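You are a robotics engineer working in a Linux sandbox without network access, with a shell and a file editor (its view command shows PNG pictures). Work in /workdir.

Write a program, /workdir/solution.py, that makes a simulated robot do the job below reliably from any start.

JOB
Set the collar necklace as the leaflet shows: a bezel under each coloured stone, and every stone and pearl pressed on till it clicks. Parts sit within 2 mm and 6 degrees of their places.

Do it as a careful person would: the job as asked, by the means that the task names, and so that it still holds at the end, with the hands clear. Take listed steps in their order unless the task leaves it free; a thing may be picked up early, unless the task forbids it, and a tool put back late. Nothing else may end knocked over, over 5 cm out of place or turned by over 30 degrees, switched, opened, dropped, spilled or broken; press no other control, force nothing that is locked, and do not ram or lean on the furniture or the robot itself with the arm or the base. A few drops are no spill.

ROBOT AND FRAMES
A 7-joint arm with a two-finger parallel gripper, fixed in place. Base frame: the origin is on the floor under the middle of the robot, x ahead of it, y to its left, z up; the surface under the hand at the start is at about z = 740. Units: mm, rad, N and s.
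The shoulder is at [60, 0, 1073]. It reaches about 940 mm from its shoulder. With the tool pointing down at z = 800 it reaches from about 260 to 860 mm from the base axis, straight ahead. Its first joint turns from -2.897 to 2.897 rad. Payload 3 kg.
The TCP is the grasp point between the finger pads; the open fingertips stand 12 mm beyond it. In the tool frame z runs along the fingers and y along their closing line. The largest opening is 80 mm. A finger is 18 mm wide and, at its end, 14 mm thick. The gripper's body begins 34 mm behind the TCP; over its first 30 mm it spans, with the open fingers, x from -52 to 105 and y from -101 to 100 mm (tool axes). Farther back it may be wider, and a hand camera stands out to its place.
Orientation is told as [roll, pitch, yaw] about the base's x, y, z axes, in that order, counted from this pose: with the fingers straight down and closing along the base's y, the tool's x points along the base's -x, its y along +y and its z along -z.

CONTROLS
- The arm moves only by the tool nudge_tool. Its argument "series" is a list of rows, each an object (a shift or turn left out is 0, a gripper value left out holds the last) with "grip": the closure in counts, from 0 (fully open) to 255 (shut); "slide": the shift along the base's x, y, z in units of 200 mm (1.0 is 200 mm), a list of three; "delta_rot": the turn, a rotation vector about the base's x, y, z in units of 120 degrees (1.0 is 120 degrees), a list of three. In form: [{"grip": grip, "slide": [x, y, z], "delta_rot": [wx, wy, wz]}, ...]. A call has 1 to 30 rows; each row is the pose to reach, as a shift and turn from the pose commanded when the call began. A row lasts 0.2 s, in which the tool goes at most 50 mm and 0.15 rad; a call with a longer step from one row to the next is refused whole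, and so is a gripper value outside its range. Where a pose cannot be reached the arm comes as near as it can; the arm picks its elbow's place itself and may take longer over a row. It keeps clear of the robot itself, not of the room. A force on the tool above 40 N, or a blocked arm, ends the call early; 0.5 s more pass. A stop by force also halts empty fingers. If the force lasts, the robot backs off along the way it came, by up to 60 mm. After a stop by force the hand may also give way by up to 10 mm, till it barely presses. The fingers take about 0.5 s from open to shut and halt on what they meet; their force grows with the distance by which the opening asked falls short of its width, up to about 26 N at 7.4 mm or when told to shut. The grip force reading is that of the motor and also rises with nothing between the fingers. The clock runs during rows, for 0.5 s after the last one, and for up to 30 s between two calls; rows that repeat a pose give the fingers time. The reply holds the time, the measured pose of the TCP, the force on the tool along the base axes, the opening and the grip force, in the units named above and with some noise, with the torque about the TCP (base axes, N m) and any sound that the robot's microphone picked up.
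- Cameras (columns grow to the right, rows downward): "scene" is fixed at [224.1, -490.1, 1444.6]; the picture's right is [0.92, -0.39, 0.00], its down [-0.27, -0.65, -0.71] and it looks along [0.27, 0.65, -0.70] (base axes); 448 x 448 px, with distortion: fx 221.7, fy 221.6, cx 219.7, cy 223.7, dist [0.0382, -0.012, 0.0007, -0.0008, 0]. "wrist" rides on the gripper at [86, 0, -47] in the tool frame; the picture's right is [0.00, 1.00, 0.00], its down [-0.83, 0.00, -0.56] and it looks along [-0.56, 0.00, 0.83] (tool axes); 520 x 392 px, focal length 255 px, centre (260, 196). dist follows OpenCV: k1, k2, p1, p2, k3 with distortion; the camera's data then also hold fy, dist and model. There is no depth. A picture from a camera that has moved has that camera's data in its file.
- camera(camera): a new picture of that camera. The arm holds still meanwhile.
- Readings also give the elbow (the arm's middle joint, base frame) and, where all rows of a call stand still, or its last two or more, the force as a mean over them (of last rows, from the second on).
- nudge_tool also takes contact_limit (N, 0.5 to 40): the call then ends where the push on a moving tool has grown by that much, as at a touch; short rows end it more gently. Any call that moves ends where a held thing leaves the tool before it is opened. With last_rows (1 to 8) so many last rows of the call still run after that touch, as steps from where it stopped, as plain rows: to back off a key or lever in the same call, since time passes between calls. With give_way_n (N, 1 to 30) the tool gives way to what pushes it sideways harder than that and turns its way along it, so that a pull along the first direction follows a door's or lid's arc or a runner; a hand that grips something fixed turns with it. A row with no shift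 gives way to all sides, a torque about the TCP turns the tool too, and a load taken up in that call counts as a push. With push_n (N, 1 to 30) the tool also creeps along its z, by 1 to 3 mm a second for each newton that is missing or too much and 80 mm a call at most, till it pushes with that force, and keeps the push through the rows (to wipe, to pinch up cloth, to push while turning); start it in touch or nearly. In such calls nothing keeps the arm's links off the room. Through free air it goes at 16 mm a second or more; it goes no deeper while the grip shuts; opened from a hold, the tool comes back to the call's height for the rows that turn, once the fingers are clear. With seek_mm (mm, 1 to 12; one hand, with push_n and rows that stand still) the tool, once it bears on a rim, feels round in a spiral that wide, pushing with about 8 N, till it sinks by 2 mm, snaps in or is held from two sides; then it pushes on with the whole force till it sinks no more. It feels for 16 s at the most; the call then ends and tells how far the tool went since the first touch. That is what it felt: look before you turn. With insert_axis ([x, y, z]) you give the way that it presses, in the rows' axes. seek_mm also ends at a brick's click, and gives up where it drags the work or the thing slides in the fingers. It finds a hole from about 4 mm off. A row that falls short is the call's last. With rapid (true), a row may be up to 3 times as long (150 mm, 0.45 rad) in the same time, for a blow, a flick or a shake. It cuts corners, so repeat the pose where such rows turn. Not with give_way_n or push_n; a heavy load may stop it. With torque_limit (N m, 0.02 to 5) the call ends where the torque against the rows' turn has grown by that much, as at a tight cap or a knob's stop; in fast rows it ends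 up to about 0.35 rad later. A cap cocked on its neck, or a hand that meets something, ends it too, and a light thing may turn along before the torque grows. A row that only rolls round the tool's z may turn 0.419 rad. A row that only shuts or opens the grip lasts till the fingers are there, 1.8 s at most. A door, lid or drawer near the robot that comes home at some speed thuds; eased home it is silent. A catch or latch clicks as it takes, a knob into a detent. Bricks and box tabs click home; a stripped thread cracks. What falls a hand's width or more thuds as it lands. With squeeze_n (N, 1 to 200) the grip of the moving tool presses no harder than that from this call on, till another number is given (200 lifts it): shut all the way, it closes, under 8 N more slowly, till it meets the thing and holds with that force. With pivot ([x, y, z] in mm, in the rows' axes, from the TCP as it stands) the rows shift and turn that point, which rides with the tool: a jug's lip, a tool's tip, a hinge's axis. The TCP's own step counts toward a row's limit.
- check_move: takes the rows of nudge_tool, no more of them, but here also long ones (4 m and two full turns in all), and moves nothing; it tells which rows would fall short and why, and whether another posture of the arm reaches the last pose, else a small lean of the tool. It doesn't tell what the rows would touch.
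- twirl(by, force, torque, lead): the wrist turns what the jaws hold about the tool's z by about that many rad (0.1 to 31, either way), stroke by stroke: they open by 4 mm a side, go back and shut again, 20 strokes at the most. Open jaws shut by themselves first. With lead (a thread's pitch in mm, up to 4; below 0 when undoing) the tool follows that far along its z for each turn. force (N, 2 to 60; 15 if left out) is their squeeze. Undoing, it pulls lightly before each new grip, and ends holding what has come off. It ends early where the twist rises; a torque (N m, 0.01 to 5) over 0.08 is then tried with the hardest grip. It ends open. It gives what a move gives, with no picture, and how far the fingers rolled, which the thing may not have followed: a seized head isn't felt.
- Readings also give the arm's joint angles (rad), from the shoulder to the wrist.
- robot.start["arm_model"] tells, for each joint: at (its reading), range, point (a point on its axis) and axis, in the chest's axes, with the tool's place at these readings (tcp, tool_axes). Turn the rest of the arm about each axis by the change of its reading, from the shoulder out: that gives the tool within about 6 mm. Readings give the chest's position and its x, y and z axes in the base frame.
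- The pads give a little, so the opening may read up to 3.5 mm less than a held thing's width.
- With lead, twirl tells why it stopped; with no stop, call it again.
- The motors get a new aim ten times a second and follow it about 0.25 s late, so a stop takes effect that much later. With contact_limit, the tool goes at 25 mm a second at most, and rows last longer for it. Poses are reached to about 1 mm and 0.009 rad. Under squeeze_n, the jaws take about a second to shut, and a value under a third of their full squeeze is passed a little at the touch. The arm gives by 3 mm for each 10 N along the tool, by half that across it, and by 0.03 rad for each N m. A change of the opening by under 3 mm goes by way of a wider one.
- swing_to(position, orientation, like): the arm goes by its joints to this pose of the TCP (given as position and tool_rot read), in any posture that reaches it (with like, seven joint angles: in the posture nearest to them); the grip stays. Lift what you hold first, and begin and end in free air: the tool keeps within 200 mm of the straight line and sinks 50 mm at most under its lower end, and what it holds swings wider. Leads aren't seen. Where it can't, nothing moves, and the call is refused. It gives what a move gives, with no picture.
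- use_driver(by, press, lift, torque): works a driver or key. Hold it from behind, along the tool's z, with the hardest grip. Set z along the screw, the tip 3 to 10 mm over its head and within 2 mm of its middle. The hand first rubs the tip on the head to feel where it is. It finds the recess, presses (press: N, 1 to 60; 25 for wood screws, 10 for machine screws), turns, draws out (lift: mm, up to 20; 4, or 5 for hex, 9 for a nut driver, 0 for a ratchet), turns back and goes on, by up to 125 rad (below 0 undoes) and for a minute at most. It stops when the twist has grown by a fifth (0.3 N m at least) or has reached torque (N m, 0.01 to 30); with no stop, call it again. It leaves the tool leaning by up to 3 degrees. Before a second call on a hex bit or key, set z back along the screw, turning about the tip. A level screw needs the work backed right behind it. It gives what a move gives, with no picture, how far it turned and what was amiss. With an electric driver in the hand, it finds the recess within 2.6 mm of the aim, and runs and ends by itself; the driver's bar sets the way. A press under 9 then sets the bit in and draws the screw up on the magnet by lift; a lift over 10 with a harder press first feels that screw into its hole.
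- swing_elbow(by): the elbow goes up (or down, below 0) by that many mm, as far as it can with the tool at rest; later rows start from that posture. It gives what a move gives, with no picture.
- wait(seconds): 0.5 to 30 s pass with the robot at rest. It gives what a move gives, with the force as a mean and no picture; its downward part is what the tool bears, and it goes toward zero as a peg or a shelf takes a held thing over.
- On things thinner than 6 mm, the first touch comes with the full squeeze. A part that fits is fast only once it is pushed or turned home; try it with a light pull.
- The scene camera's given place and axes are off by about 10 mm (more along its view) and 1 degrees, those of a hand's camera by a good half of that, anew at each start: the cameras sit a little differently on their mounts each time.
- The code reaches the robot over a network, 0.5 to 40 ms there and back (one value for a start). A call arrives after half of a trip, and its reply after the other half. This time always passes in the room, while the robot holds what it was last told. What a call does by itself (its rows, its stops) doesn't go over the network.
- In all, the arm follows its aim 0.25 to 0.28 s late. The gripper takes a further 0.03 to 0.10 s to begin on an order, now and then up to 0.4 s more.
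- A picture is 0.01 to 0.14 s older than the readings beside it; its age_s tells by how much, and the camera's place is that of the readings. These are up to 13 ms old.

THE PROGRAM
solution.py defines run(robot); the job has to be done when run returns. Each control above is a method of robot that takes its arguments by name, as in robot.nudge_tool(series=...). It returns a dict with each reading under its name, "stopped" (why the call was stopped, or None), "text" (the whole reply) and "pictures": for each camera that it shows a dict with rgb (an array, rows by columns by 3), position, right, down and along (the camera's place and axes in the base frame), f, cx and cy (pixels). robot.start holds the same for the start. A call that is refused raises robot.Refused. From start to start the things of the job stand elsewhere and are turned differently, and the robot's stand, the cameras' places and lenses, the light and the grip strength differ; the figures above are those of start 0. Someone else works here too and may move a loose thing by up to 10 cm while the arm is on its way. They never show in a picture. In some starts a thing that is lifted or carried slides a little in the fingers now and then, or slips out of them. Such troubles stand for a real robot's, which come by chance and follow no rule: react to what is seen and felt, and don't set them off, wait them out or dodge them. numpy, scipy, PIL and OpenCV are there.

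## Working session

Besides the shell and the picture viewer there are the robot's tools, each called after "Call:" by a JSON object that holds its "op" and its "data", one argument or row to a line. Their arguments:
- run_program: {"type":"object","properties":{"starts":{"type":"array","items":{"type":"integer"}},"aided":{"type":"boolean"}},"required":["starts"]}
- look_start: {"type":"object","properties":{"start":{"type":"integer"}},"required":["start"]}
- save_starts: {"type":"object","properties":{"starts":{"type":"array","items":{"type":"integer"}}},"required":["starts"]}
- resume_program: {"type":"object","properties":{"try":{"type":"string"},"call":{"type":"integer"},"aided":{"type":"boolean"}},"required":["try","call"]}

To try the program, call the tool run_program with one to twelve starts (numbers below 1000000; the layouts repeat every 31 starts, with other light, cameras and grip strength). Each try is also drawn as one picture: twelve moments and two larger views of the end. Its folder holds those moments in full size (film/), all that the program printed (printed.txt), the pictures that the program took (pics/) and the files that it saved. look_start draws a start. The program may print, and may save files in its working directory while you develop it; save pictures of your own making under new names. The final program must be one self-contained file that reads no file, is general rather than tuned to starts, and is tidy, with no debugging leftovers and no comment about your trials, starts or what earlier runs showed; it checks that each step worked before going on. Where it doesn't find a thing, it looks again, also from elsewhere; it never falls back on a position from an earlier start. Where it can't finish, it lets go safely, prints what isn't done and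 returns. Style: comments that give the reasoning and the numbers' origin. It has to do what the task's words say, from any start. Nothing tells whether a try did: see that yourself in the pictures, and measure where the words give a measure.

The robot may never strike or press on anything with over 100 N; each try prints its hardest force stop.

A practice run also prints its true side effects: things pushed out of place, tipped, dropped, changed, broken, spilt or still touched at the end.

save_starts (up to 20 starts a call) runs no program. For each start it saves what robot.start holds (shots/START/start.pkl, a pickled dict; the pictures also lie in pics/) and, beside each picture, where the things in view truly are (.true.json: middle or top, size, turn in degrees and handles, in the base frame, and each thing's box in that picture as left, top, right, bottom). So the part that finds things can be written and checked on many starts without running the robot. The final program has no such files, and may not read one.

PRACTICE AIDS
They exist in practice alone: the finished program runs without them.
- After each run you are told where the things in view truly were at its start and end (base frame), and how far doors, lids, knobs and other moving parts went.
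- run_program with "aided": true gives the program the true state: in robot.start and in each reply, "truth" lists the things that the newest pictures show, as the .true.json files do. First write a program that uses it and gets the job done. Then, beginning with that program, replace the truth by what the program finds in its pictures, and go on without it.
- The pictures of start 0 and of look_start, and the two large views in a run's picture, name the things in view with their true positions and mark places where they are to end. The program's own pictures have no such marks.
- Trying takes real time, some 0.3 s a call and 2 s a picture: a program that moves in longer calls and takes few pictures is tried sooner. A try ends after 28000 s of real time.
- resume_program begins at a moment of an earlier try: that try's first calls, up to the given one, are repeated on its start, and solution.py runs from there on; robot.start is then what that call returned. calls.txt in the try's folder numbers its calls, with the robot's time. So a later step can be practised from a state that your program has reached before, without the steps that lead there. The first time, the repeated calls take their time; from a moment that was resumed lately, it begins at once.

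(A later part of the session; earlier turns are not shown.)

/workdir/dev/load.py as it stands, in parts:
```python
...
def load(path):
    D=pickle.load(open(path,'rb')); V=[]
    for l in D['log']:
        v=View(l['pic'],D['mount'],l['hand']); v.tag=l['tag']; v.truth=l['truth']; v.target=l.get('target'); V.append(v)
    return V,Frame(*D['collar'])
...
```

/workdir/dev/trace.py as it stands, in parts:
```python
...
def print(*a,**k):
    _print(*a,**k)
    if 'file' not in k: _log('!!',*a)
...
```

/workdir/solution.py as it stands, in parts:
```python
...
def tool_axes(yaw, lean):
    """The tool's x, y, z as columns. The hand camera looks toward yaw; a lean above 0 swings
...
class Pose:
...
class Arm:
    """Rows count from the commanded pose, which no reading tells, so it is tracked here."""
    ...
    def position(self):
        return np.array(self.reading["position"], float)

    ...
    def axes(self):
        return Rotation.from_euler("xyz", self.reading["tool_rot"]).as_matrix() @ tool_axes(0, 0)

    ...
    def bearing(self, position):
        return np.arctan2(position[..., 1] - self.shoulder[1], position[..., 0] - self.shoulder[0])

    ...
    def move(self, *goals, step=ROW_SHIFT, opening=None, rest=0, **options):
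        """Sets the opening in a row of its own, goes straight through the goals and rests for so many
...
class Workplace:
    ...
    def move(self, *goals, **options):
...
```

View /workdir/runs/019_start101/film.png

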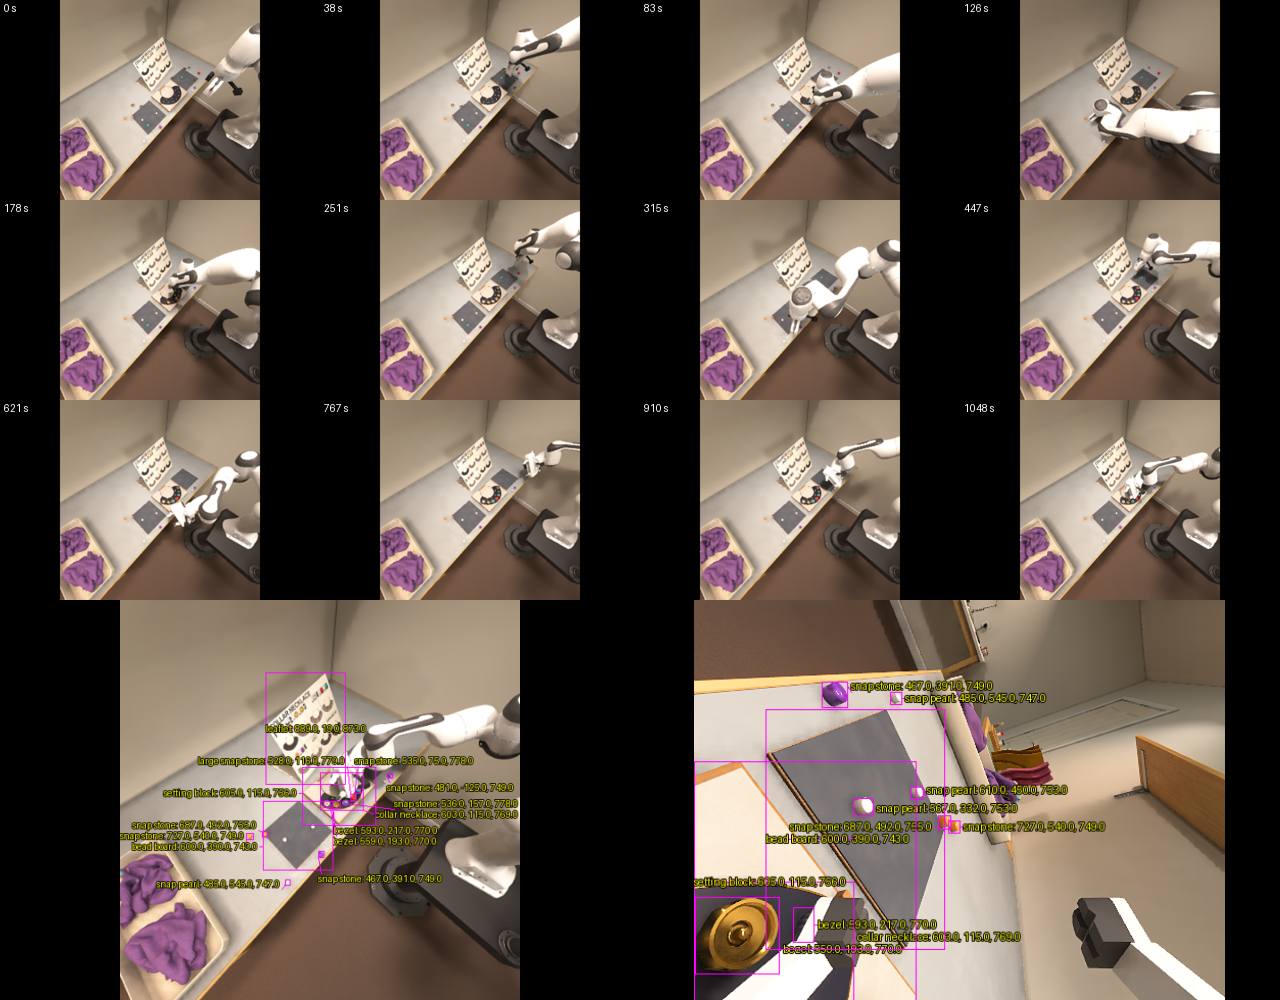

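```bash
cd /workdir; python3 - <<'E'
import pickle,glob,numpy as np
np.set_printoptions(suppress=True,linewidth=200,precision=2)
d=pickle.load(open('runs/019_start101/views.pkl','rb'))
for c in d['calls']:
    if c['n']<345 and (c['by'][-1] in('go','look_from')): print(c['n'],round(c['t']),c['pos'].round(),'yaw',round(c['yaw'],2),'lean',round(c['lean'],2),np.array(c['q']),c['by'])
E
```

```text
1 3 [ 509.  101. 1067.] yaw 0.22 lean -0.26 [ 1.18 -0.17 -0.92  2.16 -0.12  1.35  0.11] ['overlook', 'look_from']
3 6 [576. 115. 919.] yaw 0.01 lean -0.35 [ 1.    0.48 -0.87  1.98  0.43  1.24 -0.1 ] ['stud_view', 'look_from']
5 8 [581.  98. 888.] yaw -1.04 lean -0.35 [ 1.    0.49 -0.94  2.13  0.83  1.07  0.58] ['stud_view', 'look_from']
7 10 [552. 143. 878.] yaw -1.03 lean 0.17 [ 1.53  0.57 -1.16  2.35  0.62  0.61  0.95] ['stud_view', 'look_from']
9 13 [554. 114. 865.] yaw 0.0 lean 0.0 [ 1.13  0.38 -0.86  2.35  0.52  0.61 -0.14] ['stud_view', 'look_from']
11 15 [551.  84. 878.] yaw 1.05 lean 0.17 [ 0.78  0.2  -0.59  2.45  0.56  0.47 -1.35] ['stud_view', 'look_from']
13 17 [576. 127. 888.] yaw 1.05 lean -0.35 [ 1.03  0.46 -0.75  2.09  0.08  0.97 -0.81] ['stud_view', 'look_from']
15 20 [599. 114. 990.] yaw 0.0 lean 0.21 [ 1.23  0.05 -1.01  2.32  0.    0.59  0.22] ['survey', 'look_from']
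17 23 [556. 331. 917.] yaw 0.0 lean -0.17 [ 1.2   0.51 -0.7   1.89  0.47  1.06  0.26] ['see', 'go']
19 25 [557. 516. 919.] yaw 0.0 lean -0.17 [ 1.16  0.84 -0.56  1.29  0.55  1.28  0.52] ['see', 'go']
21 26 [644. 513. 925.] yaw 0.0 lean 0.0 [ 1.03  1.01 -0.57  1.    0.5   1.26  0.53] ['see', 'go']
23 28 [695. 338. 919.] yaw 0.0 lean -0.17 [ 0.85  0.89 -0.59  1.22  0.53  1.34  0.24] ['see', 'go']
25 30 [775. 113. 916.] yaw 0.0 lean -0.17 [ 0.53  0.93 -0.62  1.16  0.51  1.37 -0.07] ['see', 'go']
27 32 [ 695. -105.  920.] yaw 0.0 lean -0.17 [ 0.48  0.71 -0.78  1.64  0.48  1.19 -0.45] ['see', 'go']
29 34 [ 697. -284.  920.] yaw 0.0 lean -0.17 [ 0.12  0.87 -0.75  1.36  0.49  1.28 -0.66] ['see', 'go']
31 36 [ 557. -285.  916.] yaw 0.0 lean -0.17 [ 0.36  0.55 -0.93  1.98  0.41  1.01 -0.78] ['see', 'go']
33 38 [ 556. -106.  920.] yaw 0.0 lean -0.17 [ 0.77  0.33 -0.99  2.22  0.29  0.93 -0.41] ['see', 'go']
35 53 [ 759. -265.  846.] yaw 0.0 lean 0.0 [ 0.07  1.02 -0.64  1.26  0.62  1.06 -0.65] ['see', 'go']
37 56 [ 711. -268.  807.] yaw 0.92 lean 0.0 [ 0.02  0.91 -0.52  1.52  0.54  0.86 -1.6 ] ['hover', 'go']
39 58 [ 709. -268.  771.] yaw 0.9 lean 0.0 [ 0.    0.97 -0.48  1.5   0.56  0.81 -1.59] ['pick', 'go']
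44 63 [ 668. -207.  771.] yaw 0.9 lean -0.23 [ 0.26  0.9  -0.61  1.73  0.39  0.76 -1.37] ['set_down', 'go']
48 70 [ 716. -210.  847.] yaw 0.0 lean 0.0 [ 0.25  0.85 -0.68  1.61  0.64  0.92 -0.66] ['see', 'go']
50 71 [ 668. -209.  808.] yaw 0.0 lean -0.0 [ 0.29  0.81 -0.67  1.8   0.7   0.78 -0.75] ['hover', 'go']
52 73 [ 667. -209.  773.] yaw 0.0 lean 0.03 [ 0.25  0.86 -0.61  1.8   0.75  0.7  -0.79] ['pick', 'go']
58 80 [531. 114. 810.] yaw 0.0 lean -0.0 [ 1.03  0.45 -0.7   2.4   0.67  0.47 -0.24] ['set_on', 'go']
67 91 [768. -65. 846.] yaw 0.0 lean 0.0 [ 0.42  0.91 -0.66  1.49  0.63  0.97 -0.42] ['see', 'go']
69 93 [723. -65. 809.] yaw 0.0 lean 0.03 [ 0.47  0.84 -0.63  1.73  0.68  0.77 -0.5 ] ['hover', 'go']
71 94 [722. -66. 770.] yaw 0.0 lean 0.03 [ 0.43  0.91 -0.58  1.7   0.71  0.72 -0.52] ['pick', 'go']
75 99 [561.  37. 809.] yaw 0.0 lean -0.0 [ 0.85  0.5  -0.7   2.34  0.68  0.51 -0.4 ] ['set_on', 'go']
83 112 [729. 446. 831.] yaw 2.62 lean -0.17 [ 0.72  1.15 -0.2   0.91  0.02  1.02 -1.98] ['see', 'go']
85 116 [774. 420. 802.] yaw 1.05 lean 0.36 [ 0.65  1.16 -0.23  1.03  0.59  0.71 -0.86] ['hover', 'go']
87 119 [772. 422. 769.] yaw 0.0 lean 0.36 [ 0.9   1.33 -0.62  0.97  0.55  0.68  0.42] ['pick', 'go']
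91 124 [667. 426. 771.] yaw 0.0 lean 0.28 [ 1.13  1.07 -0.6   1.49  0.62  0.55  0.35] ['set_down', 'go']
95 130 [715. 424. 850.] yaw 0.0 lean 0.0 [ 0.88  1.12 -0.56  0.99  0.55  1.16  0.37] ['see', 'go']
97 132 [670. 423. 810.] yaw 0.53 lean 0.08 [ 0.97  0.98 -0.49  1.38  0.53  0.84 -0.18] ['hover', 'go']
99 134 [671. 422. 772.] yaw 0.0 lean -0.03 [ 0.95  1.11 -0.52  1.22  0.59  0.98  0.34] ['pick', 'go']
103 140 [558. 190. 806.] yaw 0.0 lean -0.0 [ 1.07  0.56 -0.65  2.23  0.65  0.56 -0.08] ['set_on', 'go']
113 151 [758. 367. 845.] yaw -0.26 lean 0.0 [ 0.78  1.19 -0.6   0.89  0.6   1.2   0.55] ['see', 'go']
115 153 [712. 378. 807.] yaw 0.06 lean -0.06 [ 0.85  1.11 -0.53  1.12  0.57  1.1   0.23] ['hover', 'go']
117 155 [712. 377. 770.] yaw -0.04 lean -0.06 [ 0.85  1.19 -0.56  1.08  0.63  1.08  0.3 ] ['pick', 'go']
121 160 [666. 380. 773.] yaw -0.04 lean 0.23 [ 1.11  1.   -0.61  1.6   0.66  0.56  0.29] ['set_down', 'go']
125 165 [715. 380. 849.] yaw 0.0 lean 0.0 [ 0.91  1.03 -0.6   1.19  0.58  1.08  0.27] ['see', 'go']
127 167 [665. 379. 809.] yaw 0.0 lean 0.04 [ 1.03  0.95 -0.59  1.49  0.6   0.86  0.25] ['hover', 'go']
129 169 [667. 378. 771.] yaw 0.0 lean 0.01 [ 1.    1.03 -0.57  1.43  0.64  0.86  0.23] ['pick', 'go']
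133 174 [594.  10. 810.] yaw -0.87 lean -0.0 [ 0.91  0.65 -0.84  2.21  0.85  0.65  0.31] ['set_on', 'go']
143 186 [686. -60. 848.] yaw 0.0 lean 0.0 [ 0.56  0.69 -0.7   1.88  0.62  0.8  -0.48] ['see', 'go']
145 188 [640. -61. 807.] yaw 0.0 lean -0.0 [ 0.58  0.68 -0.68  2.04  0.69  0.67 -0.56] ['hover', 'go']
147 190 [641. -60. 769.] yaw 0.0 lean 0.01 [ 0.53  0.75 -0.61  2.01  0.75  0.6  -0.6 ] ['pick', 'go']
151 196 [537.  73. 810.] yaw 1.4 lean -0.0 [ 0.65  0.37 -0.44  2.43  0.41  0.4  -1.53] ['set_on', 'go']
158 206 [ 580. -203.  849.] yaw 0.0 lean 0.0 [ 0.41  0.54 -0.77  2.16  0.61  0.68 -0.79] ['see', 'go']
160 208 [ 533. -204.  808.] yaw 0.0 lean 0.02 [ 0.35  0.53 -0.69  2.3   0.72  0.51 -0.91] ['hover', 'go']
162 210 [ 533. -205.  768.] yaw 0.0 lean 0.02 [ 0.28  0.62 -0.6   2.26  0.84  0.47 -1.  ] ['pick', 'go']
167 217 [536. 155. 811.] yaw -1.39 lean -0.0 [ 1.28  0.6  -0.89  2.32  0.89  0.6   1.09] ['set_on', 'go']
175 227 [ 728. -317.  841.] yaw 0.0 lean 0.0 [-0.02  0.99 -0.61  1.32  0.6   1.02 -0.73] ['see', 'go']
177 229 [ 684. -320.  800.] yaw 0.0 lean 0.02 [ 0.02  0.94 -0.61  1.54  0.67  0.86 -0.84] ['hover', 'go']
179 231 [ 684. -321.  766.] yaw 0.0 lean 0.0 [-0.01  1.02 -0.58  1.49  0.67  0.84 -0.83] ['pick', 'go']
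185 239 [590. 212. 807.] yaw 0.87 lean -0.0 [ 0.86  0.57 -0.46  2.11  0.45  0.56 -0.8 ] ['set_on', 'go']
195 251 [ 606. -321.  847.] yaw 0.0 lean 0.0 [ 0.13  0.72 -0.72  1.86  0.64  0.81 -0.93] ['see', 'go']
197 253 [ 557. -319.  809.] yaw 0.0 lean 0.02 [ 0.1   0.68 -0.67  2.03  0.71  0.66 -1.04] ['hover', 'go']
199 255 [ 557. -321.  780.] yaw 0.0 lean 0.05 [ 0.04  0.73 -0.6   2.01  0.78  0.6  -1.1 ] ['pick', 'go']
206 264 [526. 118. 818.] yaw 0.0 lean -0.0 [ 1.03  0.41 -0.7   2.42  0.6   0.48 -0.18] ['set_on', 'go']
216 277 [595. 451. 851.] yaw 0.0 lean 0.0 [ 1.16  0.83 -0.57  1.55  0.53  0.92  0.41] ['see', 'go']
218 279 [546. 448. 813.] yaw 0.0 lean 0.01 [ 1.23  0.79 -0.54  1.74  0.56  0.76  0.41] ['hover', 'go']
220 281 [547. 449. 786.] yaw 0.0 lean 0.03 [ 1.23  0.84 -0.52  1.73  0.57  0.71  0.41] ['pick', 'go']
224 287 [537.  71. 817.] yaw -0.7 lean -0.0 [ 1.05  0.47 -0.81  2.4   0.74  0.52  0.32] ['set_on', 'go']
233 299 [ 510.   99. 1066.] yaw 0.21 lean -0.26 [ 1.57 -0.36 -1.25  2.15 -0.3   1.39  0.26] ['overlook', 'look_from']
235 302 [574. 111. 916.] yaw 0.0 lean -0.35 [ 2.36 -0.6  -2.08  2.   -0.45  1.23  0.53] ['stud_view', 'look_from']
237 304 [556. 112. 866.] yaw 0.0 lean 0.0 [ 2.3  -0.47 -2.12  2.33 -0.67  0.67  0.69] ['stud_view', 'look_from']
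239 306 [599. 112. 992.] yaw 0.01 lean 0.21 [ 1.92 -0.21 -1.7   2.31 -0.42  0.64  0.5 ] ['survey', 'look_from']
241 309 [545. 373. 919.] yaw 0.53 lean -0.17 [ 2.86 -0.87 -1.99  1.76 -0.78  1.28  0.59] ['see', 'go']
243 310 [546. 410. 921.] yaw 0.53 lean -0.17 [ 2.85 -1.38 -1.59  1.61 -1.26  1.66  0.79] ['see', 'go']
244 311 [528. 402. 919.] yaw 0.53 lean -0.17 [ 2.81 -1.38 -1.59  1.69 -1.25  1.65  0.83] ['see', 'go']
245 313 [516. 399. 928.] yaw 0.53 lean 0.0 [ 2.69 -1.36 -1.56  1.89 -1.36  1.51  0.9 ] ['see', 'go']
246 314 [514. 401. 909.] yaw 0.53 lean -0.35 [ 2.85 -1.42 -1.58  1.63 -1.2   1.75  0.82] ['see', 'go']
247 316 [498. 392. 927.] yaw 0.53 lean 0.0 [ 2.64 -1.4  -1.53  2.   -1.44  1.51  0.96] ['see', 'go']
248 317 [506. 400. 916.] yaw 0.53 lean -0.17 [ 2.75 -1.41 -1.56  1.82 -1.31  1.61  0.89] ['see', 'go']
249 318 [542. 420. 981.] yaw 0.53 lean -0.17 [ 2.85 -1.27 -1.56  1.61 -1.18  1.66  0.79] ['see', 'go']
250 320 [486. 393. 912.] yaw 0.53 lean -0.17 [ 2.71 -1.32 -1.6   1.9  -1.25  1.54  0.92] ['see', 'go']
251 321 [496. 402. 905.] yaw 0.53 lean -0.35 [ 2.84 -1.34 -1.64  1.7  -1.12  1.67  0.84] ['see', 'go']
252 323 [481. 392. 920.] yaw 0.53 lean 0.0 [ 2.62 -1.3  -1.58  2.05 -1.38  1.41  0.99] ['see', 'go']
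253 324 [520. 434. 921.] yaw 0.79 lean -0.17 [ 2.85 -1.36 -1.59  1.71 -1.32  1.58  0.68] ['see', 'go']
254 326 [542. 402. 919.] yaw 0.27 lean -0.17 [ 2.76 -1.35 -1.61  1.75 -1.28  1.53  1.14] ['see', 'go']
255 327 [630. 397. 925.] yaw 0.53 lean 0.0 [ 2.79 -1.37 -1.63  1.59 -1.42  1.44  0.76] ['see', 'go']
256 328 [613. 388. 918.] yaw 0.53 lean 0.0 [ 2.74 -1.36 -1.63  1.68 -1.43  1.42  0.79] ['see', 'go']
257 330 [621. 394. 934.] yaw 0.53 lean 0.17 [ 2.68 -1.35 -1.62  1.77 -1.55  1.29  0.85] ['see', 'go']
258 331 [600. 382. 911.] yaw 0.53 lean 0.0 [ 2.7  -1.37 -1.63  1.75 -1.45  1.41  0.82] ['see', 'go']
259 332 [609. 390. 905.] yaw 0.53 lean -0.17 [ 2.83 -1.38 -1.65  1.53 -1.32  1.56  0.73] ['see', 'go']
260 334 [639. 401. 925.] yaw 0.27 lean 0.0 [ 2.82 -1.34 -1.66  1.55 -1.41  1.43  1.  ] ['see', 'go']
261 335 [623. 401. 981.] yaw 0.53 lean 0.0 [ 2.79 -1.31 -1.56  1.58 -1.36  1.5   0.76] ['see', 'go']
262 336 [607. 393. 925.] yaw 0.53 lean 0.17 [ 2.65 -1.34 -1.64  1.83 -1.56  1.26  0.89] ['see', 'go']
263 338 [593. 388. 897.] yaw 0.53 lean -0.17 [ 2.8  -1.37 -1.66  1.61 -1.31  1.53  0.77] ['see', 'go']
264 339 [587. 386. 901.] yaw 0.53 lean 0.0 [ 2.7  -1.35 -1.66  1.78 -1.44  1.38  0.85] ['see', 'go']
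265 341 [634. 421. 925.] yaw 0.79 lean 0.0 [ 2.86 -1.5  -1.53  1.51 -1.53  1.53  0.5 ] ['see', 'go']
266 342 [620. 408. 918.] yaw 0.27 lean 0.0 [ 2.81 -1.41 -1.61  1.59 -1.48  1.48  1.06] ['see', 'go']
267 344 [682. 270. 917.] yaw 0.53 lean -0.17 [ 2.65 -1.41 -1.6   1.49 -1.36  1.63  0.53] ['see', 'go']
268 345 [665. 259. 917.] yaw 0.53 lean -0.17 [ 2.58 -1.42 -1.57  1.59 -1.37  1.63  0.56] ['see', 'go']
269 347 [656. 256. 930.] yaw 0.53 lean 0.0 [ 2.44 -1.43 -1.55  1.79 -1.47  1.48  0.63] ['see', 'go']
270 348 [656. 258. 905.] yaw 0.53 lean -0.35 [ 2.69 -1.4  -1.63  1.45 -1.27  1.77  0.53] ['see', 'go']
271 350 [638. 250. 926.] yaw 0.53 lean 0.0 [ 2.4  -1.42 -1.55  1.87 -1.47  1.47  0.66] ['see', 'go']
272 351 [649. 257. 916.] yaw 0.53 lean -0.17 [ 2.54 -1.4  -1.58  1.67 -1.35  1.61  0.59] ['see', 'go']
273 352 [694. 260. 920.] yaw 0.27 lean -0.17 [ 2.65 -1.41 -1.6   1.46 -1.35  1.62  0.75] ['see', 'go']
274 354 [685. 282. 980.] yaw 0.53 lean -0.17 [ 2.7  -1.33 -1.54  1.41 -1.29  1.7   0.51] ['see', 'go']
275 355 [630. 252. 912.] yaw 0.53 lean -0.17 [ 2.49 -1.42 -1.57  1.75 -1.37  1.61  0.63] ['see', 'go']
276 356 [621. 250. 918.] yaw 0.53 lean 0.0 [ 2.37 -1.43 -1.55  1.93 -1.48  1.47  0.69] ['see', 'go']
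277 358 [637. 261. 903.] yaw 0.53 lean -0.35 [ 2.65 -1.39 -1.62  1.54 -1.26  1.75  0.57] ['see', 'go']
278 360 [671. 307. 917.] yaw 0.79 lean -0.17 [ 2.72 -1.41 -1.6   1.47 -1.38  1.64  0.32] ['see', 'go']
279 362 [769.  60. 920.] yaw 0.53 lean -0.17 [ 2.44 -1.41 -1.61  1.32 -1.39  1.66  0.14] ['see', 'go']
280 363 [760.  58. 930.] yaw 0.53 lean 0.0 [ 2.27 -1.44 -1.57  1.54 -1.44  1.48  0.21] ['see', 'go']
281 364 [750.  55. 915.] yaw 0.53 lean -0.17 [ 2.37 -1.4  -1.61  1.43 -1.38  1.63  0.18] ['see', 'go']
282 366 [742.  52. 925.] yaw 0.53 lean 0.0 [ 2.21 -1.45 -1.56  1.64 -1.45  1.48  0.24] ['see', 'go']
283 367 [786.  81. 978.] yaw 0.53 lean -0.17 [ 2.56 -1.34 -1.59  1.15 -1.34  1.73  0.1 ] ['see', 'go']
284 368 [732.  53. 911.] yaw 0.53 lean -0.17 [ 2.31 -1.42 -1.6   1.52 -1.4   1.63  0.22] ['see', 'go']
285 370 [741.  59. 902.] yaw 0.53 lean -0.35 [ 2.49 -1.39 -1.66  1.28 -1.34  1.79  0.15] ['see', 'go']
286 371 [794.  68. 919.] yaw 0.27 lean -0.17 [ 2.56 -1.41 -1.65  1.14 -1.36  1.64  0.34] ['see', 'go']
287 373 [751.  81. 929.] yaw 0.79 lean 0.0 [ 2.29 -1.44 -1.57  1.57 -1.43  1.48 -0.02] ['see', 'go']
288 374 [763.  78. 977.] yaw 0.53 lean -0.17 [ 2.47 -1.32 -1.58  1.29 -1.31  1.71  0.16] ['see', 'go']
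289 376 [750.  72. 990.] yaw 0.53 lean 0.0 [ 2.29 -1.36 -1.5   1.54 -1.37  1.55  0.23] ['see', 'go']
290 377 [723.  58. 898.] yaw 0.53 lean -0.35 [ 2.43 -1.38 -1.66  1.39 -1.33  1.77  0.19] ['see', 'go']
291 379 [ 692. -124.  918.] yaw 0.53 lean -0.17 [ 1.94 -1.39 -1.59  1.68 -1.39  1.62  0.01] ['see', 'go']
292 380 [ 671. -132.  919.] yaw 0.53 lean -0.17 [ 1.87 -1.38 -1.58  1.75 -1.38  1.61  0.01] ['see', 'go']
293 382 [ 677. -127.  907.] yaw 0.53 lean -0.35 [ 2.02 -1.33 -1.65  1.61 -1.35  1.75  0.  ] ['see', 'go']
294 383 [ 661. -135.  930.] yaw 0.53 lean 0.0 [ 1.73 -1.44 -1.53  1.9  -1.42  1.48  0.02] ['see', 'go']
295 384 [ 652. -137.  916.] yaw 0.53 lean -0.17 [ 1.81 -1.37 -1.58  1.83 -1.38  1.6   0.02] ['see', 'go']
296 386 [ 698. -108.  903.] yaw 0.53 lean -0.35 [ 2.11 -1.35 -1.66  1.52 -1.35  1.75  0.01] ['see', 'go']
297 388 [ 661. -128.  904.] yaw 0.53 lean -0.35 [ 1.97 -1.33 -1.64  1.68 -1.34  1.74  0.02] ['see', 'go']
298 390 [ 642. -137.  927.] yaw 0.53 lean 0.0 [ 1.67 -1.44 -1.53  1.97 -1.43  1.47  0.03] ['see', 'go']
299 391 [ 688. -110.  981.] yaw 0.53 lean -0.17 [ 1.95 -1.31 -1.51  1.66 -1.31  1.69  0.02] ['see', 'go']
300 393 [ 635. -136.  912.] yaw 0.53 lean -0.17 [ 1.76 -1.38 -1.57  1.9  -1.39  1.6   0.04] ['see', 'go']
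301 394 [ 642. -131.  903.] yaw 0.53 lean -0.35 [ 1.91 -1.33 -1.63  1.76 -1.34  1.73  0.04] ['see', 'go']
302 395 [ 626. -137.  918.] yaw 0.53 lean 0.0 [ 1.63 -1.45 -1.54  2.03 -1.44  1.46  0.04] ['see', 'go']
303 397 [ 691. -278.  919.] yaw 0.53 lean -0.17 [ 1.86 -1.4  -1.61  1.47 -1.41  1.63 -0.29] ['see', 'go']
304 398 [ 672. -286.  918.] yaw 0.53 lean -0.17 [ 1.79 -1.39 -1.61  1.54 -1.41  1.62 -0.28] ['see', 'go']
305 400 [ 679. -280.  907.] yaw 0.53 lean -0.35 [ 1.94 -1.35 -1.68  1.4  -1.41  1.75 -0.29] ['see', 'go']
306 401 [ 661. -289.  928.] yaw 0.53 lean 0.0 [ 1.65 -1.45 -1.55  1.68 -1.42  1.5  -0.28] ['see', 'go']
307 402 [ 653. -292.  915.] yaw 0.53 lean -0.17 [ 1.73 -1.38 -1.6   1.61 -1.41  1.61 -0.28] ['see', 'go']
308 404 [ 644. -297.  925.] yaw 0.53 lean 0.0 [ 1.59 -1.44 -1.55  1.73 -1.41  1.48 -0.29] ['see', 'go']
309 405 [ 698. -262.  905.] yaw 0.53 lean -0.35 [ 2.02 -1.34 -1.71  1.34 -1.4   1.74 -0.28] ['see', 'go']
310 406 [ 661. -283.  906.] yaw 0.53 lean -0.35 [ 1.87 -1.33 -1.67  1.49 -1.41  1.74 -0.27] ['see', 'go']
311 408 [ 690. -265.  978.] yaw 0.53 lean -0.17 [ 1.87 -1.31 -1.56  1.46 -1.33  1.68 -0.28] ['see', 'go']
312 409 [ 634. -295.  909.] yaw 0.53 lean -0.17 [ 1.66 -1.39 -1.6   1.69 -1.42  1.6  -0.27] ['see', 'go']
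313 410 [ 643. -288.  902.] yaw 0.53 lean -0.35 [ 1.81 -1.33 -1.67  1.56 -1.41  1.73 -0.26] ['see', 'go']
314 412 [ 628. -295.  920.] yaw 0.53 lean 0.0 [ 1.55 -1.45 -1.55  1.79 -1.42  1.48 -0.28] ['see', 'go']
316 414 [ 553. -259.  918.] yaw 0.53 lean -0.17 [ 1.42 -1.37 -1.54  2.04 -1.39  1.59 -0.16] ['see', 'go']
318 415 [552. -77. 919.] yaw 0.53 lean -0.17 [ 1.6  -1.35 -1.51  2.23 -1.34  1.57  0.21] ['see', 'go']
320 447 [ 698. -137.  852.] yaw 0.01 lean 0.0 [ 1.85 -1.46 -1.69  1.78 -1.52  1.35  0.53] ['see', 'go']
322 449 [ 650. -135.  813.] yaw 0.01 lean -0.0 [ 1.74 -1.42 -1.79  1.95 -1.54  1.24  0.59] ['hover', 'go']
324 450 [ 649. -136.  786.] yaw 0.01 lean 0.06 [ 1.73 -1.44 -1.84  1.97 -1.64  1.14  0.61] ['pick', 'go']
332 460 [536. 156. 817.] yaw 0.71 lean 0.09 [ 1.98 -1.39 -1.78  2.35 -1.67  1.14  0.55] ['set_on', 'go']
341 471 [668. 379. 847.] yaw -1.04 lean 0.0 [ 2.85 -1.62 -1.57  1.45 -1.72  1.58  1.86] ['see', 'go']
342 472 [671. 378. 838.] yaw -1.04 lean -0.17 [ 2.81 -1.59 -1.63  1.43 -1.55  1.43  1.8 ] ['see', 'go']
343 473 [668. 387. 842.] yaw -1.04 lean 0.0 [ 2.86 -1.62 -1.58  1.42 -1.66  1.52  1.84] ['see', 'go']
344 474 [671. 387. 834.] yaw -1.04 lean -0.17 [ 2.81 -1.6  -1.64  1.41 -1.48  1.37  1.78] ['see', 'go']
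```

```bash
cd /workdir; python3 - <<'E'
import pickle,glob,numpy as np
np.set_printoptions(suppress=True,linewidth=200,precision=2)
for f in sorted(glob.glob('runs/01[3-9]*/views.pkl')):
    d=pickle.load(open(f,'rb'))
    if not d.get('calls'): continue
    q=np.array([c['q'] for c in d['calls']])
    e=np.array([np.linalg.norm(c['pos']-c['aim']) for c in d['calls'] if not c['o']])
    print(f.split('/')[1],'q1',q[:,0].min(),q[:,0].max(),'q3',q[:,2].min(),q[:,2].max(),'q2',q[:,1].min(),q[:,1].max(),'q5',q[:,4].min(),q[:,4].max(),'err',e.max().round(1))
import pickle
s=pickle.load(open(glob.glob('shots/*/start.pkl')[0],'rb')); print(s['arm_model']); print({k:v for k,v in s.items() if k not in('pictures','arm_model','truth')})
E
```

```text
014_start5 q1 -0.216 1.353 q3 -0.344 0.812 q2 -0.066 1.082 q5 -0.927 0.691 err 6.6
017_start43 q1 0.007 1.452 q3 -0.272 0.503 q2 -0.058 1.246 q5 -0.674 0.656 err 3.1
018_start32 q1 -0.763 1.742 q3 -0.942 0.403 q2 -0.504 1.279 q5 -0.703 0.824 err 2.1
018_start62 q1 -0.168 1.609 q3 -0.578 0.586 q2 -0.204 1.25 q5 -0.56 0.555 err 4.6
018_start63 q1 -0.806 2.489 q3 -2.281 0.422 q2 -0.497 1.328 q5 -1.114 1.077 err 3.1
018_start64 q1 -0.265 1.452 q3 -0.298 0.368 q2 -0.061 1.302 q5 -0.775 0.38 err 4.3
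018_start65 q1 -0.799 0.581 q3 -0.361 0.48 q2 -0.106 1.368 q5 -0.934 0.654 err 4.1
018_start66 q1 -0.456 1.532 q3 -0.766 0.593 q2 -0.229 1.307 q5 -0.819 0.661 err 2.3
018_start68 q1 0.058 2.037 q3 -0.833 0.44 q2 -0.014 1.344 q5 -0.527 1.707 err 2.9
018_start71 q1 -0.056 2.014 q3 -0.977 0.646 q2 -0.342 1.115 q5 -0.81 0.689 err 2.9
018_start72 q1 -0.175 1.489 q3 -0.258 0.988 q2 -0.225 1.309 q5 -1.885 0.346 err 3.4
018_start73 q1 -0.321 2.285 q3 -1.957 0.237 q2 -0.62 1.299 q5 -0.773 1.3 err 7.3
018_start75 q1 -0.326 1.218 q3 -0.869 0.117 q2 -0.349 1.281 q5 -0.319 0.688 err 1.7
018_start77 q1 -0.031 1.449 q3 -0.421 0.522 q2 -0.044 1.339 q5 -1.028 0.513 err 5.1
019_start100 q1 -0.651 2.306 q3 -0.918 1.091 q2 -0.501 1.222 q5 -1.251 0.539 err 5.4
019_start101 q1 -0.017 2.862 q3 -2.403 -0.195 q2 -1.744 1.367 q5 -2.292 2.438 err 447.6
019_start102 q1 0.403 1.705 q3 -0.562 0.232 q2 -0.213 1.133 q5 -0.351 0.538 err 4.8
019_start104 q1 -1.639 0.567 q3 0.188 1.258 q2 -0.232 1.368 q5 -2.302 0.407 err 3.5
019_start106 q1 -0.201 1.412 q3 -1.059 0.326 q2 -0.429 1.257 q5 -0.429 0.778 err 4.2
019_start107 q1 -0.264 1.487 q3 -0.41 0.541 q2 -0.037 1.267 q5 -0.607 0.461 err 3.4
019_start93 q1 -0.368 1.515 q3 -0.267 0.775 q2 -0.211 1.251 q5 -0.777 0.426 err 5.4
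019_start95 q1 -0.354 1.557 q3 -0.438 0.463 q2 -0.066 1.299 q5 -0.696 0.609 err 1.7
019_start96 q1 -0.611 1.042 q3 -0.586 0.412 q2 -0.101 1.354 q5 -0.801 0.707 err 3.7
019_start97 q1 -0.759 1.419 q3 -0.728 0.607 q2 -0.264 1.323 q5 -0.831 0.431 err 2.4
019_start98 q1 -0.11 1.501 q3 -0.312 0.738 q2 -0.058 1.405 q5 -0.887 0.37 err 3.3
019_start99 q1 -0.365 1.429 q3 -0.766 0.853 q2 -0.031 1.405 q5 -1.417 0.201 err 5.0
{'at': [0.69674, -0.20909, 0.01379, 2.38936, 0.00349, 0.96115, 0.70808], 'range': [[-2.86234, 2.86234], [-1.72788, 1.72788], [-2.86234, 2.86234], [0.10472, 3.03687], [-2.86234, 2.86234], [-0.57596, 3.12414], [-3.64774, 2.07694]], 'point': [[60.0, 0.0, 0.0], [60.0, 0.0, 0.0], [9.7, -42.1, 309.1], [70.9, 10.6, 326.2], [345.7, 246.3, 174.1], [345.7, 246.3, 174.1], [412.5, 303.6, 67.1]], 'axis': [[0.0, 0.0, 1.0], [-0.6417, 0.767, 0.0], [-0.1592, -0.1332, 0.9782], [-0.652, 0.7582, -0.0029], [0.6228, 0.5334, -0.5725], [-0.6505, 0.7595, 0.0], [0.0001, 0.0001, -1.0]], 'slides': [False, False, False, False, False, False, False], 'tcp': [412.5, 303.6, -32.9], 'tool_axes': [[-1.0, -0.0001, -0.0001], [-0.0001, 1.0, 0.0001], [0.0001, 0.0001, -1.0]]}
{'stopped': None, 'text': 't: 0.0\nposition: [412.6, 303.6, 1040.2]\ntool_rot: [0.0, 0.0, 0.0]\nwrist_force: [0.8, -0.4, 0.3]\nft_torque: [-0.01, 0.04, -0.04]\ngrip_width: 80.3\ngrasp_force: 0.1\njoint angles: [0.696, -0.209, 0.014, 2.389, 0.003, 0.962, 0.709]\nelbow: [70.8, 10.4, 1399.0]\nchest position: [0.0, 0.1, 1073.0]\nchest axes: [[1.0, 0.0, 0.0], [0.0, 1.0, 0.0], [0.0, 0.0, 1.0]]', 't': 0.0, 'position': [412.6, 303.6, 1040.2], 'tool_rot': [0.0, 0.0, 0.0], 'wrist_force': [0.8, -0.4, 0.3], 'ft_torque': [-0.01, 0.04, -0.04], 'grip_width': 80.3, 'grasp_force': 0.1, 'joint angles': [0.696, -0.209, 0.014, 2.389, 0.003, 0.962,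 0.709], 'elbow': [70.8, 10.4, 1399.0], 'chest position': [0.0, 0.1, 1073.0], 'chest axes': [[1.0, 0.0, 0.0], [0.0, 1.0, 0.0], [0.0, 0.0, 1.0]]}
```

```bash
cd /workdir; python3 - <<'E'
import pickle,glob,numpy as np
np.set_printoptions(suppress=True,linewidth=200,precision=2)
for r in ['018_start63','018_start73','019_start100','019_start104','018_start72','018_start68','018_start71']:
    d=pickle.load(open(f'runs/{r}/views.pkl','rb')); print(r)
    C=d['calls']; q=np.array([c['q'] for c in C])
    bad=(np.abs(q[:,2])>1.1)|(np.abs(q[:,4])>1.3)
    show=np.convolve(bad,[1,1,1],'same')>0; k=0
    for c,s in zip(C,show):
        if s and c['by'][-1] in('go','look_from') and k<14: k+=1; print('  ',c['n'],c['pos'].round(),'yaw',round(c['yaw'],2),'lean',round(c['lean'],2),np.array(c['q']),c['by'])
    print('  bad calls',bad.sum(),'of',len(bad))
E
sed -n 1,32p runs/019_start101/log.txt | cut -c1-200
```

```text
018_start63
   175 [ 585. -248.  918.] yaw 0.52 lean -0.17 [ 0.41  0.51 -0.87  2.    0.3   0.93 -1.13] ['see', 'go']
   177 [ 446. -245.  916.] yaw 0.52 lean -0.17 [ 0.64  0.07 -1.16  2.47 -0.13  0.74 -0.94] ['see', 'go']
   179 [445. -66. 918.] yaw 0.52 lean -0.17 [ 0.78 -0.21 -0.95  2.63 -0.39  0.81 -0.37] ['see', 'go']
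   234 [639. 393. 854.] yaw -0.0 lean 0.0 [ 1.07  0.83 -0.58  1.56  0.53  0.93  0.3 ] ['see', 'go']
   399 [ 419.   97. 1065.] yaw 0.26 lean -0.26 [ 2.44  0.58 -2.28  2.42  0.37  1.42 -0.36] ['overlook', 'look_from']
   401 [474. 114. 915.] yaw 0.02 lean -0.35 [ 2.18 -0.22 -1.94  2.37 -0.13  1.04  0.35] ['stud_view', 'look_from']
   403 [455. 113. 864.] yaw 0.02 lean 0.0 [ 2.12 -0.08 -1.88  2.69 -0.18  0.44  0.39] ['stud_view', 'look_from']
  bad calls 6 of 306
018_start73
   191 [ 500. -275.  924.] yaw -0.51 lean -0.17 [ 0.48  0.41 -1.07  2.17  0.41  0.99 -0.35] ['see', 'go']
   193 [502. -94. 923.] yaw -0.51 lean -0.17 [ 1.01  0.1  -1.23  2.42  0.18  0.86  0.15] ['see', 'go']
   195 [738.  -3. 842.] yaw 0.02 lean 0.0 [ 0.54  0.81 -0.64  1.66  0.6   0.88 -0.36] ['see', 'go']
   305 [446. -82. 848.] yaw 0.02 lean 0.0 [ 0.95  0.09 -1.11  2.74  0.23  0.37 -0.39] ['see', 'go']
   307 [400. -84. 811.] yaw 0.02 lean 0.0 [ 0.75  0.16 -0.85  2.84  0.56  0.23 -0.65] ['hover', 'go']
   411 [ 519. -230.  918.] yaw 0.02 lean -0.17 [ 0.61  0.4  -1.08  2.21  0.34  0.93 -0.71] ['see', 'go']
   413 [513. -58. 917.] yaw 0.02 lean -0.17 [ 1.08  0.16 -1.2   2.4   0.17  0.86 -0.27] ['see', 'go']
   415 [454. 305. 846.] yaw 0.02 lean 0.0 [ 1.46  0.37 -0.75  2.38  0.51  0.54  0.27] ['see', 'go']
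   455 [ 473.  141. 1064.] yaw 0.33 lean -0.26 [ 1.72 -0.61 -1.22  2.21 -0.49  1.47  0.44] ['overlook', 'look_from']
   457 [524. 164. 920.] yaw 0.02 lean -0.35 [ 2.29 -0.62 -1.9   2.13 -0.49  1.2   0.67] ['stud_view', 'look_from']
   459 [504. 164. 865.] yaw 0.02 lean 0.0 [ 2.24 -0.48 -1.96  2.44 -0.77  0.66  0.87] ['stud_view', 'look_from']
  bad calls 7 of 340
019_start100
  bad calls 0 of 331
019_start104
   35 [492. -12. 847.] yaw -0.0 lean 0.0 [-0.47  0.14  0.41  2.62 -0.14  0.4   0.07] ['see', 'go']
   37 [440. -10. 807.] yaw -0.15 lean 0.4 [-1.64  0.8   1.24  2.74 -2.1   0.65  1.57] ['hover', 'go']
   39 [441. -12. 769.] yaw -0.03 lean 0.41 [-1.54  0.9   1.07  2.68 -2.27  0.63  1.51] ['pick', 'go']
   44 [478. 165. 806.] yaw 1.54 lean -0.0 [-0.96  0.84  1.19  2.44 -1.28  0.81 -0.32] ['set_on', 'go']
   51 [666. -75. 846.] yaw -0.0 lean 0.0 [-1.03  0.84  0.99  1.92 -0.92  0.91  0.44] ['see', 'go']
   69 [587. 498. 848.] yaw -0.0 lean 0.0 [ 0.12  1.09  0.93  1.38 -0.9   1.12  1.18] ['see', 'go']
   112 [488. 126. 808.] yaw 1.39 lean 0.0 [-1.03  0.78  1.17  2.46 -1.22  0.76 -0.29] ['set_on', 'go']
   121 [ 772. -266.  840.] yaw -0.0 lean 0.0 [-0.85  1.15  0.81  1.16 -0.81  1.15 -0.02] ['see', 'go']
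   128 [486. 203. 808.] yaw 1.74 lean 0.0 [-0.84  0.87  1.17  2.37 -1.24  0.83 -0.49] ['set_on', 'go']
   138 [739.  -6. 841.] yaw -0.0 lean 0.0 [-0.72  0.95  0.88  1.63 -0.85  0.98  0.46] ['see', 'go']
   174 [707. 442. 845.] yaw -1.05 lean 0.0 [ 0.25  1.19  0.69  0.95 -0.69  1.2   1.88] ['see', 'go']
   246 [445. -82. 843.] yaw -0.0 lean 0.0 [-1.56  0.21  1.24  2.72 -0.54  0.4   0.18] ['see', 'go']
   248 [399. -82. 805.] yaw -0.0 lean 0.0 [-1.35  0.24  0.92  2.81 -0.79  0.26  0.33] ['hover', 'go']
  bad calls 28 of 271
018_start72
   252 [177. 438. 807.] yaw 0.78 lean 0.01 [ 0.87  0.31  0.38  2.53 -0.36  0.33  0.79] ['hover', 'go']
   254 [175. 437. 783.] yaw 0.92 lean 0.33 [ 1.42  0.42 -0.26  2.41 -1.8  -0.02  2.08] ['pick', 'go']
   259 [443. 320. 814.] yaw 0.92 lean -0.0 [ 0.09  0.42  0.55  2.37 -0.49  0.46  0.13] ['set_on', 'go']
  bad calls 5 of 284
018_start68
   358 [528. 172. 790.] yaw 0.79 lean 0.17 [ 0.63  0.42 -0.19  2.42  0.77  0.19 -1.07] ['see', 'go']
   360 [531. 177. 772.] yaw 0.79 lean 0.36 [ 0.07  0.55  0.42  2.31  1.47 -0.09 -1.87] ['pick', 'go']
   365 [553. 232. 774.] yaw 0.79 lean -0.75 [ 0.9   0.95 -0.48  1.53  0.16  1.48 -0.42] ['set_down', 'go']
  bad calls 5 of 318
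018_start71
  bad calls 0 of 313
[  14   17.3] calibrated [-2.8 -2.1 -1.9] [639.6  114.17 740.05] 0.08
[  16   20.2] leaflet [155.5, -115.5, 0.0] 0.17
[  34   37.5] board [-16.2, -264.0, 0.0] 0.1
[  34   37.5] board [-39.5, 275.5, 0.0] 0.15
[  34   37.5] survey 18 cpu 15
[  34   37.5]      gold bezel [135.0, 306.6, 3.7] tilt 1 sc 0.77 TRUE bezel d=[0.8, 1.1, 0.2] tilt=0 z=[740.0, 747.0]
[  34   37.5]      gold bezel [81.2, -179.3, 9.5] tilt 0 sc 0.64 TRUE bezel d=[-0.1, 1.0, 0.5] tilt=0 z=[746.0, 753.0]
[  34   37.5]      large gold bezel [69.1, -382.4, 6.7] tilt 12 sc 0.68 TRUE large bezel d=[-0.2, 1.1, 0.2] tilt=12 z=[739.0, 755.0]
[  34   37.5]      orange stone [88.1, 424.4, 8.5] tilt 0 sc 0.78 TRUE snap stone d=[-0.1, 1.3, 0.5] tilt=0 z=[740.0, 757.0]
[  34   37.5]      orange stone [47.9, 377.1, 14.5] tilt 0 sc 0.72 TRUE snap stone d=[0.1, 0.6, 0.5] tilt=0 z=[746.0, 763.0]
[  34   37.5]      pearl [-29.0, 335.4, 12.7] tilt 1 sc 0.88 TRUE snap stone d=[-63.1, -0.5, 2.3] tilt=0 z=[746.0, 763.0]
[  34   37.5]      pearl [-153.4, 430.8, 7.2] tilt 6 sc 0.88 TRUE snap pearl d=[-0.6, 0.3, -0.3] tilt=0 z=[740.0, 753.0]
[  34   37.5]      pearl [-72.2, 217.4, 12.8] tilt 2 sc 0.82 TRUE snap pearl d=[-0.1, 0.5, 0.2] tilt=0 z=[746.0, 759.0]
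[  34   37.5]      pearl [-161.4, -188.9, 6.9] tilt 4 sc 0.74 TRUE snap pearl d=[-0.4, -0.1, 0.0] tilt=0 z=[740.0, 753.0]
[  34   37.5]      purple stone [-158.9, -239.9, 8.5] tilt 0 sc 0.67 TRUE snap stone d=[-0.0, 1.0, 0.5] tilt=0 z=[740.0, 757.0]
[  34   37.5]      purple stone [-172.3, 276.2, 8.5] tilt 0 sc 0.58 TRUE snap stone d=[0.1, 0.8, 0.5] tilt=0 z=[740.0, 757.0]
[  34   37.5]      red stone [-82.5, -433.8, 9.0] tilt 0 sc 0.63 TRUE large snap stone d=[0.3, 0.7, -0.0] tilt=0 z=[740.0, 758.0]
[  34   37.5]      silver bezel [-107.4, -319.3, 10.1] tilt 3 sc 0.88 TRUE bezel d=[-0.6, 1.3, -0.1] tilt=0 z=[746.0, 753.0]
[  34   37.5]      silver bezel [-1.1, -173.5, 9.7] tilt 1 sc 0.72 TRUE bezel d=[-0.8, 0.4, 0.2] tilt=0 z=[746.0, 753.0]
[  34   37.5]      silver bezel [42.1, -435.0, 4.0] tilt 2 sc 0.51 TRUE bezel d=[-0.3, 0.8, -0.1] tilt=0 z=[740.0, 747.0]
[  34   37.5]      silver bezel [71.9, 263.2, 8.0] tilt 21 sc 0.32 TRUE bezel d=[-0.1, 0.5, -0.0] tilt=18 z=[739.0, 757.0]
[  34   37.5]      teal stone [9.7, -243.0, 14.5] tilt 0 sc 0.70 TRUE snap stone d=[-0.6, 0.8, 0.5] tilt=0 z=[746.0, 763.0]
[  34   37.5]      teal stone [-91.9, 334.6, 14.7] tilt 1 sc 0.69 TRUE snap stone d=[-0.2, 0.3, 0.3] tilt=0 z=[746.0, 763.0]
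[  34   37.5] == large gold bezel 3
[  36   52.8]   inspect [69.1, -382.4, 6.7] 150 1 cpu 0.5 [('silver bezel', 0.9, 6), ('large gold bezel', 0.81, 14)]
[  36   52.8]   grasp  ('[69.5, -381.8, 19.0] yaw 53 lean 0', 8.0)
[  38   55.8]   study large gold bezel [69.2, -381.7, 7.1] tilt 13 sc 0.71 TRUE large bezel d=[-0.3, 0.5, -0.2] tilt=12 z=[739.0, 755.0] 2
[  38   55.8]   grasp  ('[69.2, -381.7, 19.0] yaw 51 lean 0', 8.0)
[  40   57.5]    call {'contact_limit': 4} pos [68.3, -382.5, 28.5] F [-0.4, 0.3, 0.0] w 41.1 0.0 heard None | None
[  41   58.2]    call {'contact_limit': 4} pos [69.4, -382.0, 31.0] F [0.8, 0.0, -1.0] w 41.1 0.0 heard None | None
[  42   58.9]    call {'contact_limit': 4} pos [69.2, -383.4, 18.5] F [0.1, -0.7, 0.6] w 41.1 0.1 heard None | stopped in row 3: CONTACT
[  43   61.6]   holds 32.9 off [-1.2, 0.0, 11.2] axis [0.23, 0.0, -0.97] true=False
```

```bash
cd /workdir; cat > /tmp/exp1.py <<'E'

def run(robot):
    arm=Arm(robot)
    def show(tag,r=None):
        r=r or arm.reading
        print(tag,r['t'],r['position'],r['tool_rot'],r['joint angles'],r['elbow'],r['stopped'])
    show('start')
    arm.move(Pose([509,101,1067],0.22,-0.26)); show('overlook')
    arm.move(Pose([576,115,919],0.0,-0.35)); show('out')
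    r=robot.swing_elbow(by=200); show('elbow up',r); print(r['text'][:600])
    arm.reading=r
    arm.move(Pose([576,115,909],0.0,-0.35)); show('down 10')
    arm.move(Pose([509,101,1067],0.22,-0.26)); show('overlook')
    arm.move(Pose([300,400,1067],0.9,-0.26)); show('left')
    arm.move(Pose([400,-300,1067],-0.5,-0.26)); show('right')
    q=arm.reading['joint angles']; b=float(arm.bearing(arm.position))
    like=[b,0.0,0.0,q[3],0.0,1.2,b-arm.aim.yaw]
    r=robot.swing_to(position=arm.aim.position.tolist(),orientation=Rotation.from_matrix(arm.aim.axes@tool_axes(0,0).T).as_euler('xyz').tolist(),like=like)
    show('swing',r); print(like, r['text'][:600]); arm.reading=r
    arm.move(Pose([400,-300,1057],-0.5,-0.26)); show('down 10')
    arm.move(Pose([509,101,1067],0.22,0)); show('mid')
    # wrist limit
    arm.move(Pose([509,101,1067],-2.6,0)); show('too far round'); print(arm.reading['text'][:900]); print(arm.reading.keys())
    arm.move(Pose([509,101,1067],0,0)); show('back')
    arm.aim=Pose(arm.position,arm.reading['tool_rot'][2],0); arm.aim_axes=arm.axes
    arm.move(Pose([509,101,1067],0,0)); show('resync')
    arm.move(Pose([450,100,1100],0,0),Pose([450,950,1100],0,0)); show('too far'); print(arm.reading['text'][:900])
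    arm.move(Pose([450,400,1100],0,0)); show('back to 450,400,1100')
E
cat src/00* src/10* src/20* src/30* src/40* src/50* /tmp/exp1.py > solution.py
```

```text
(no output)
```

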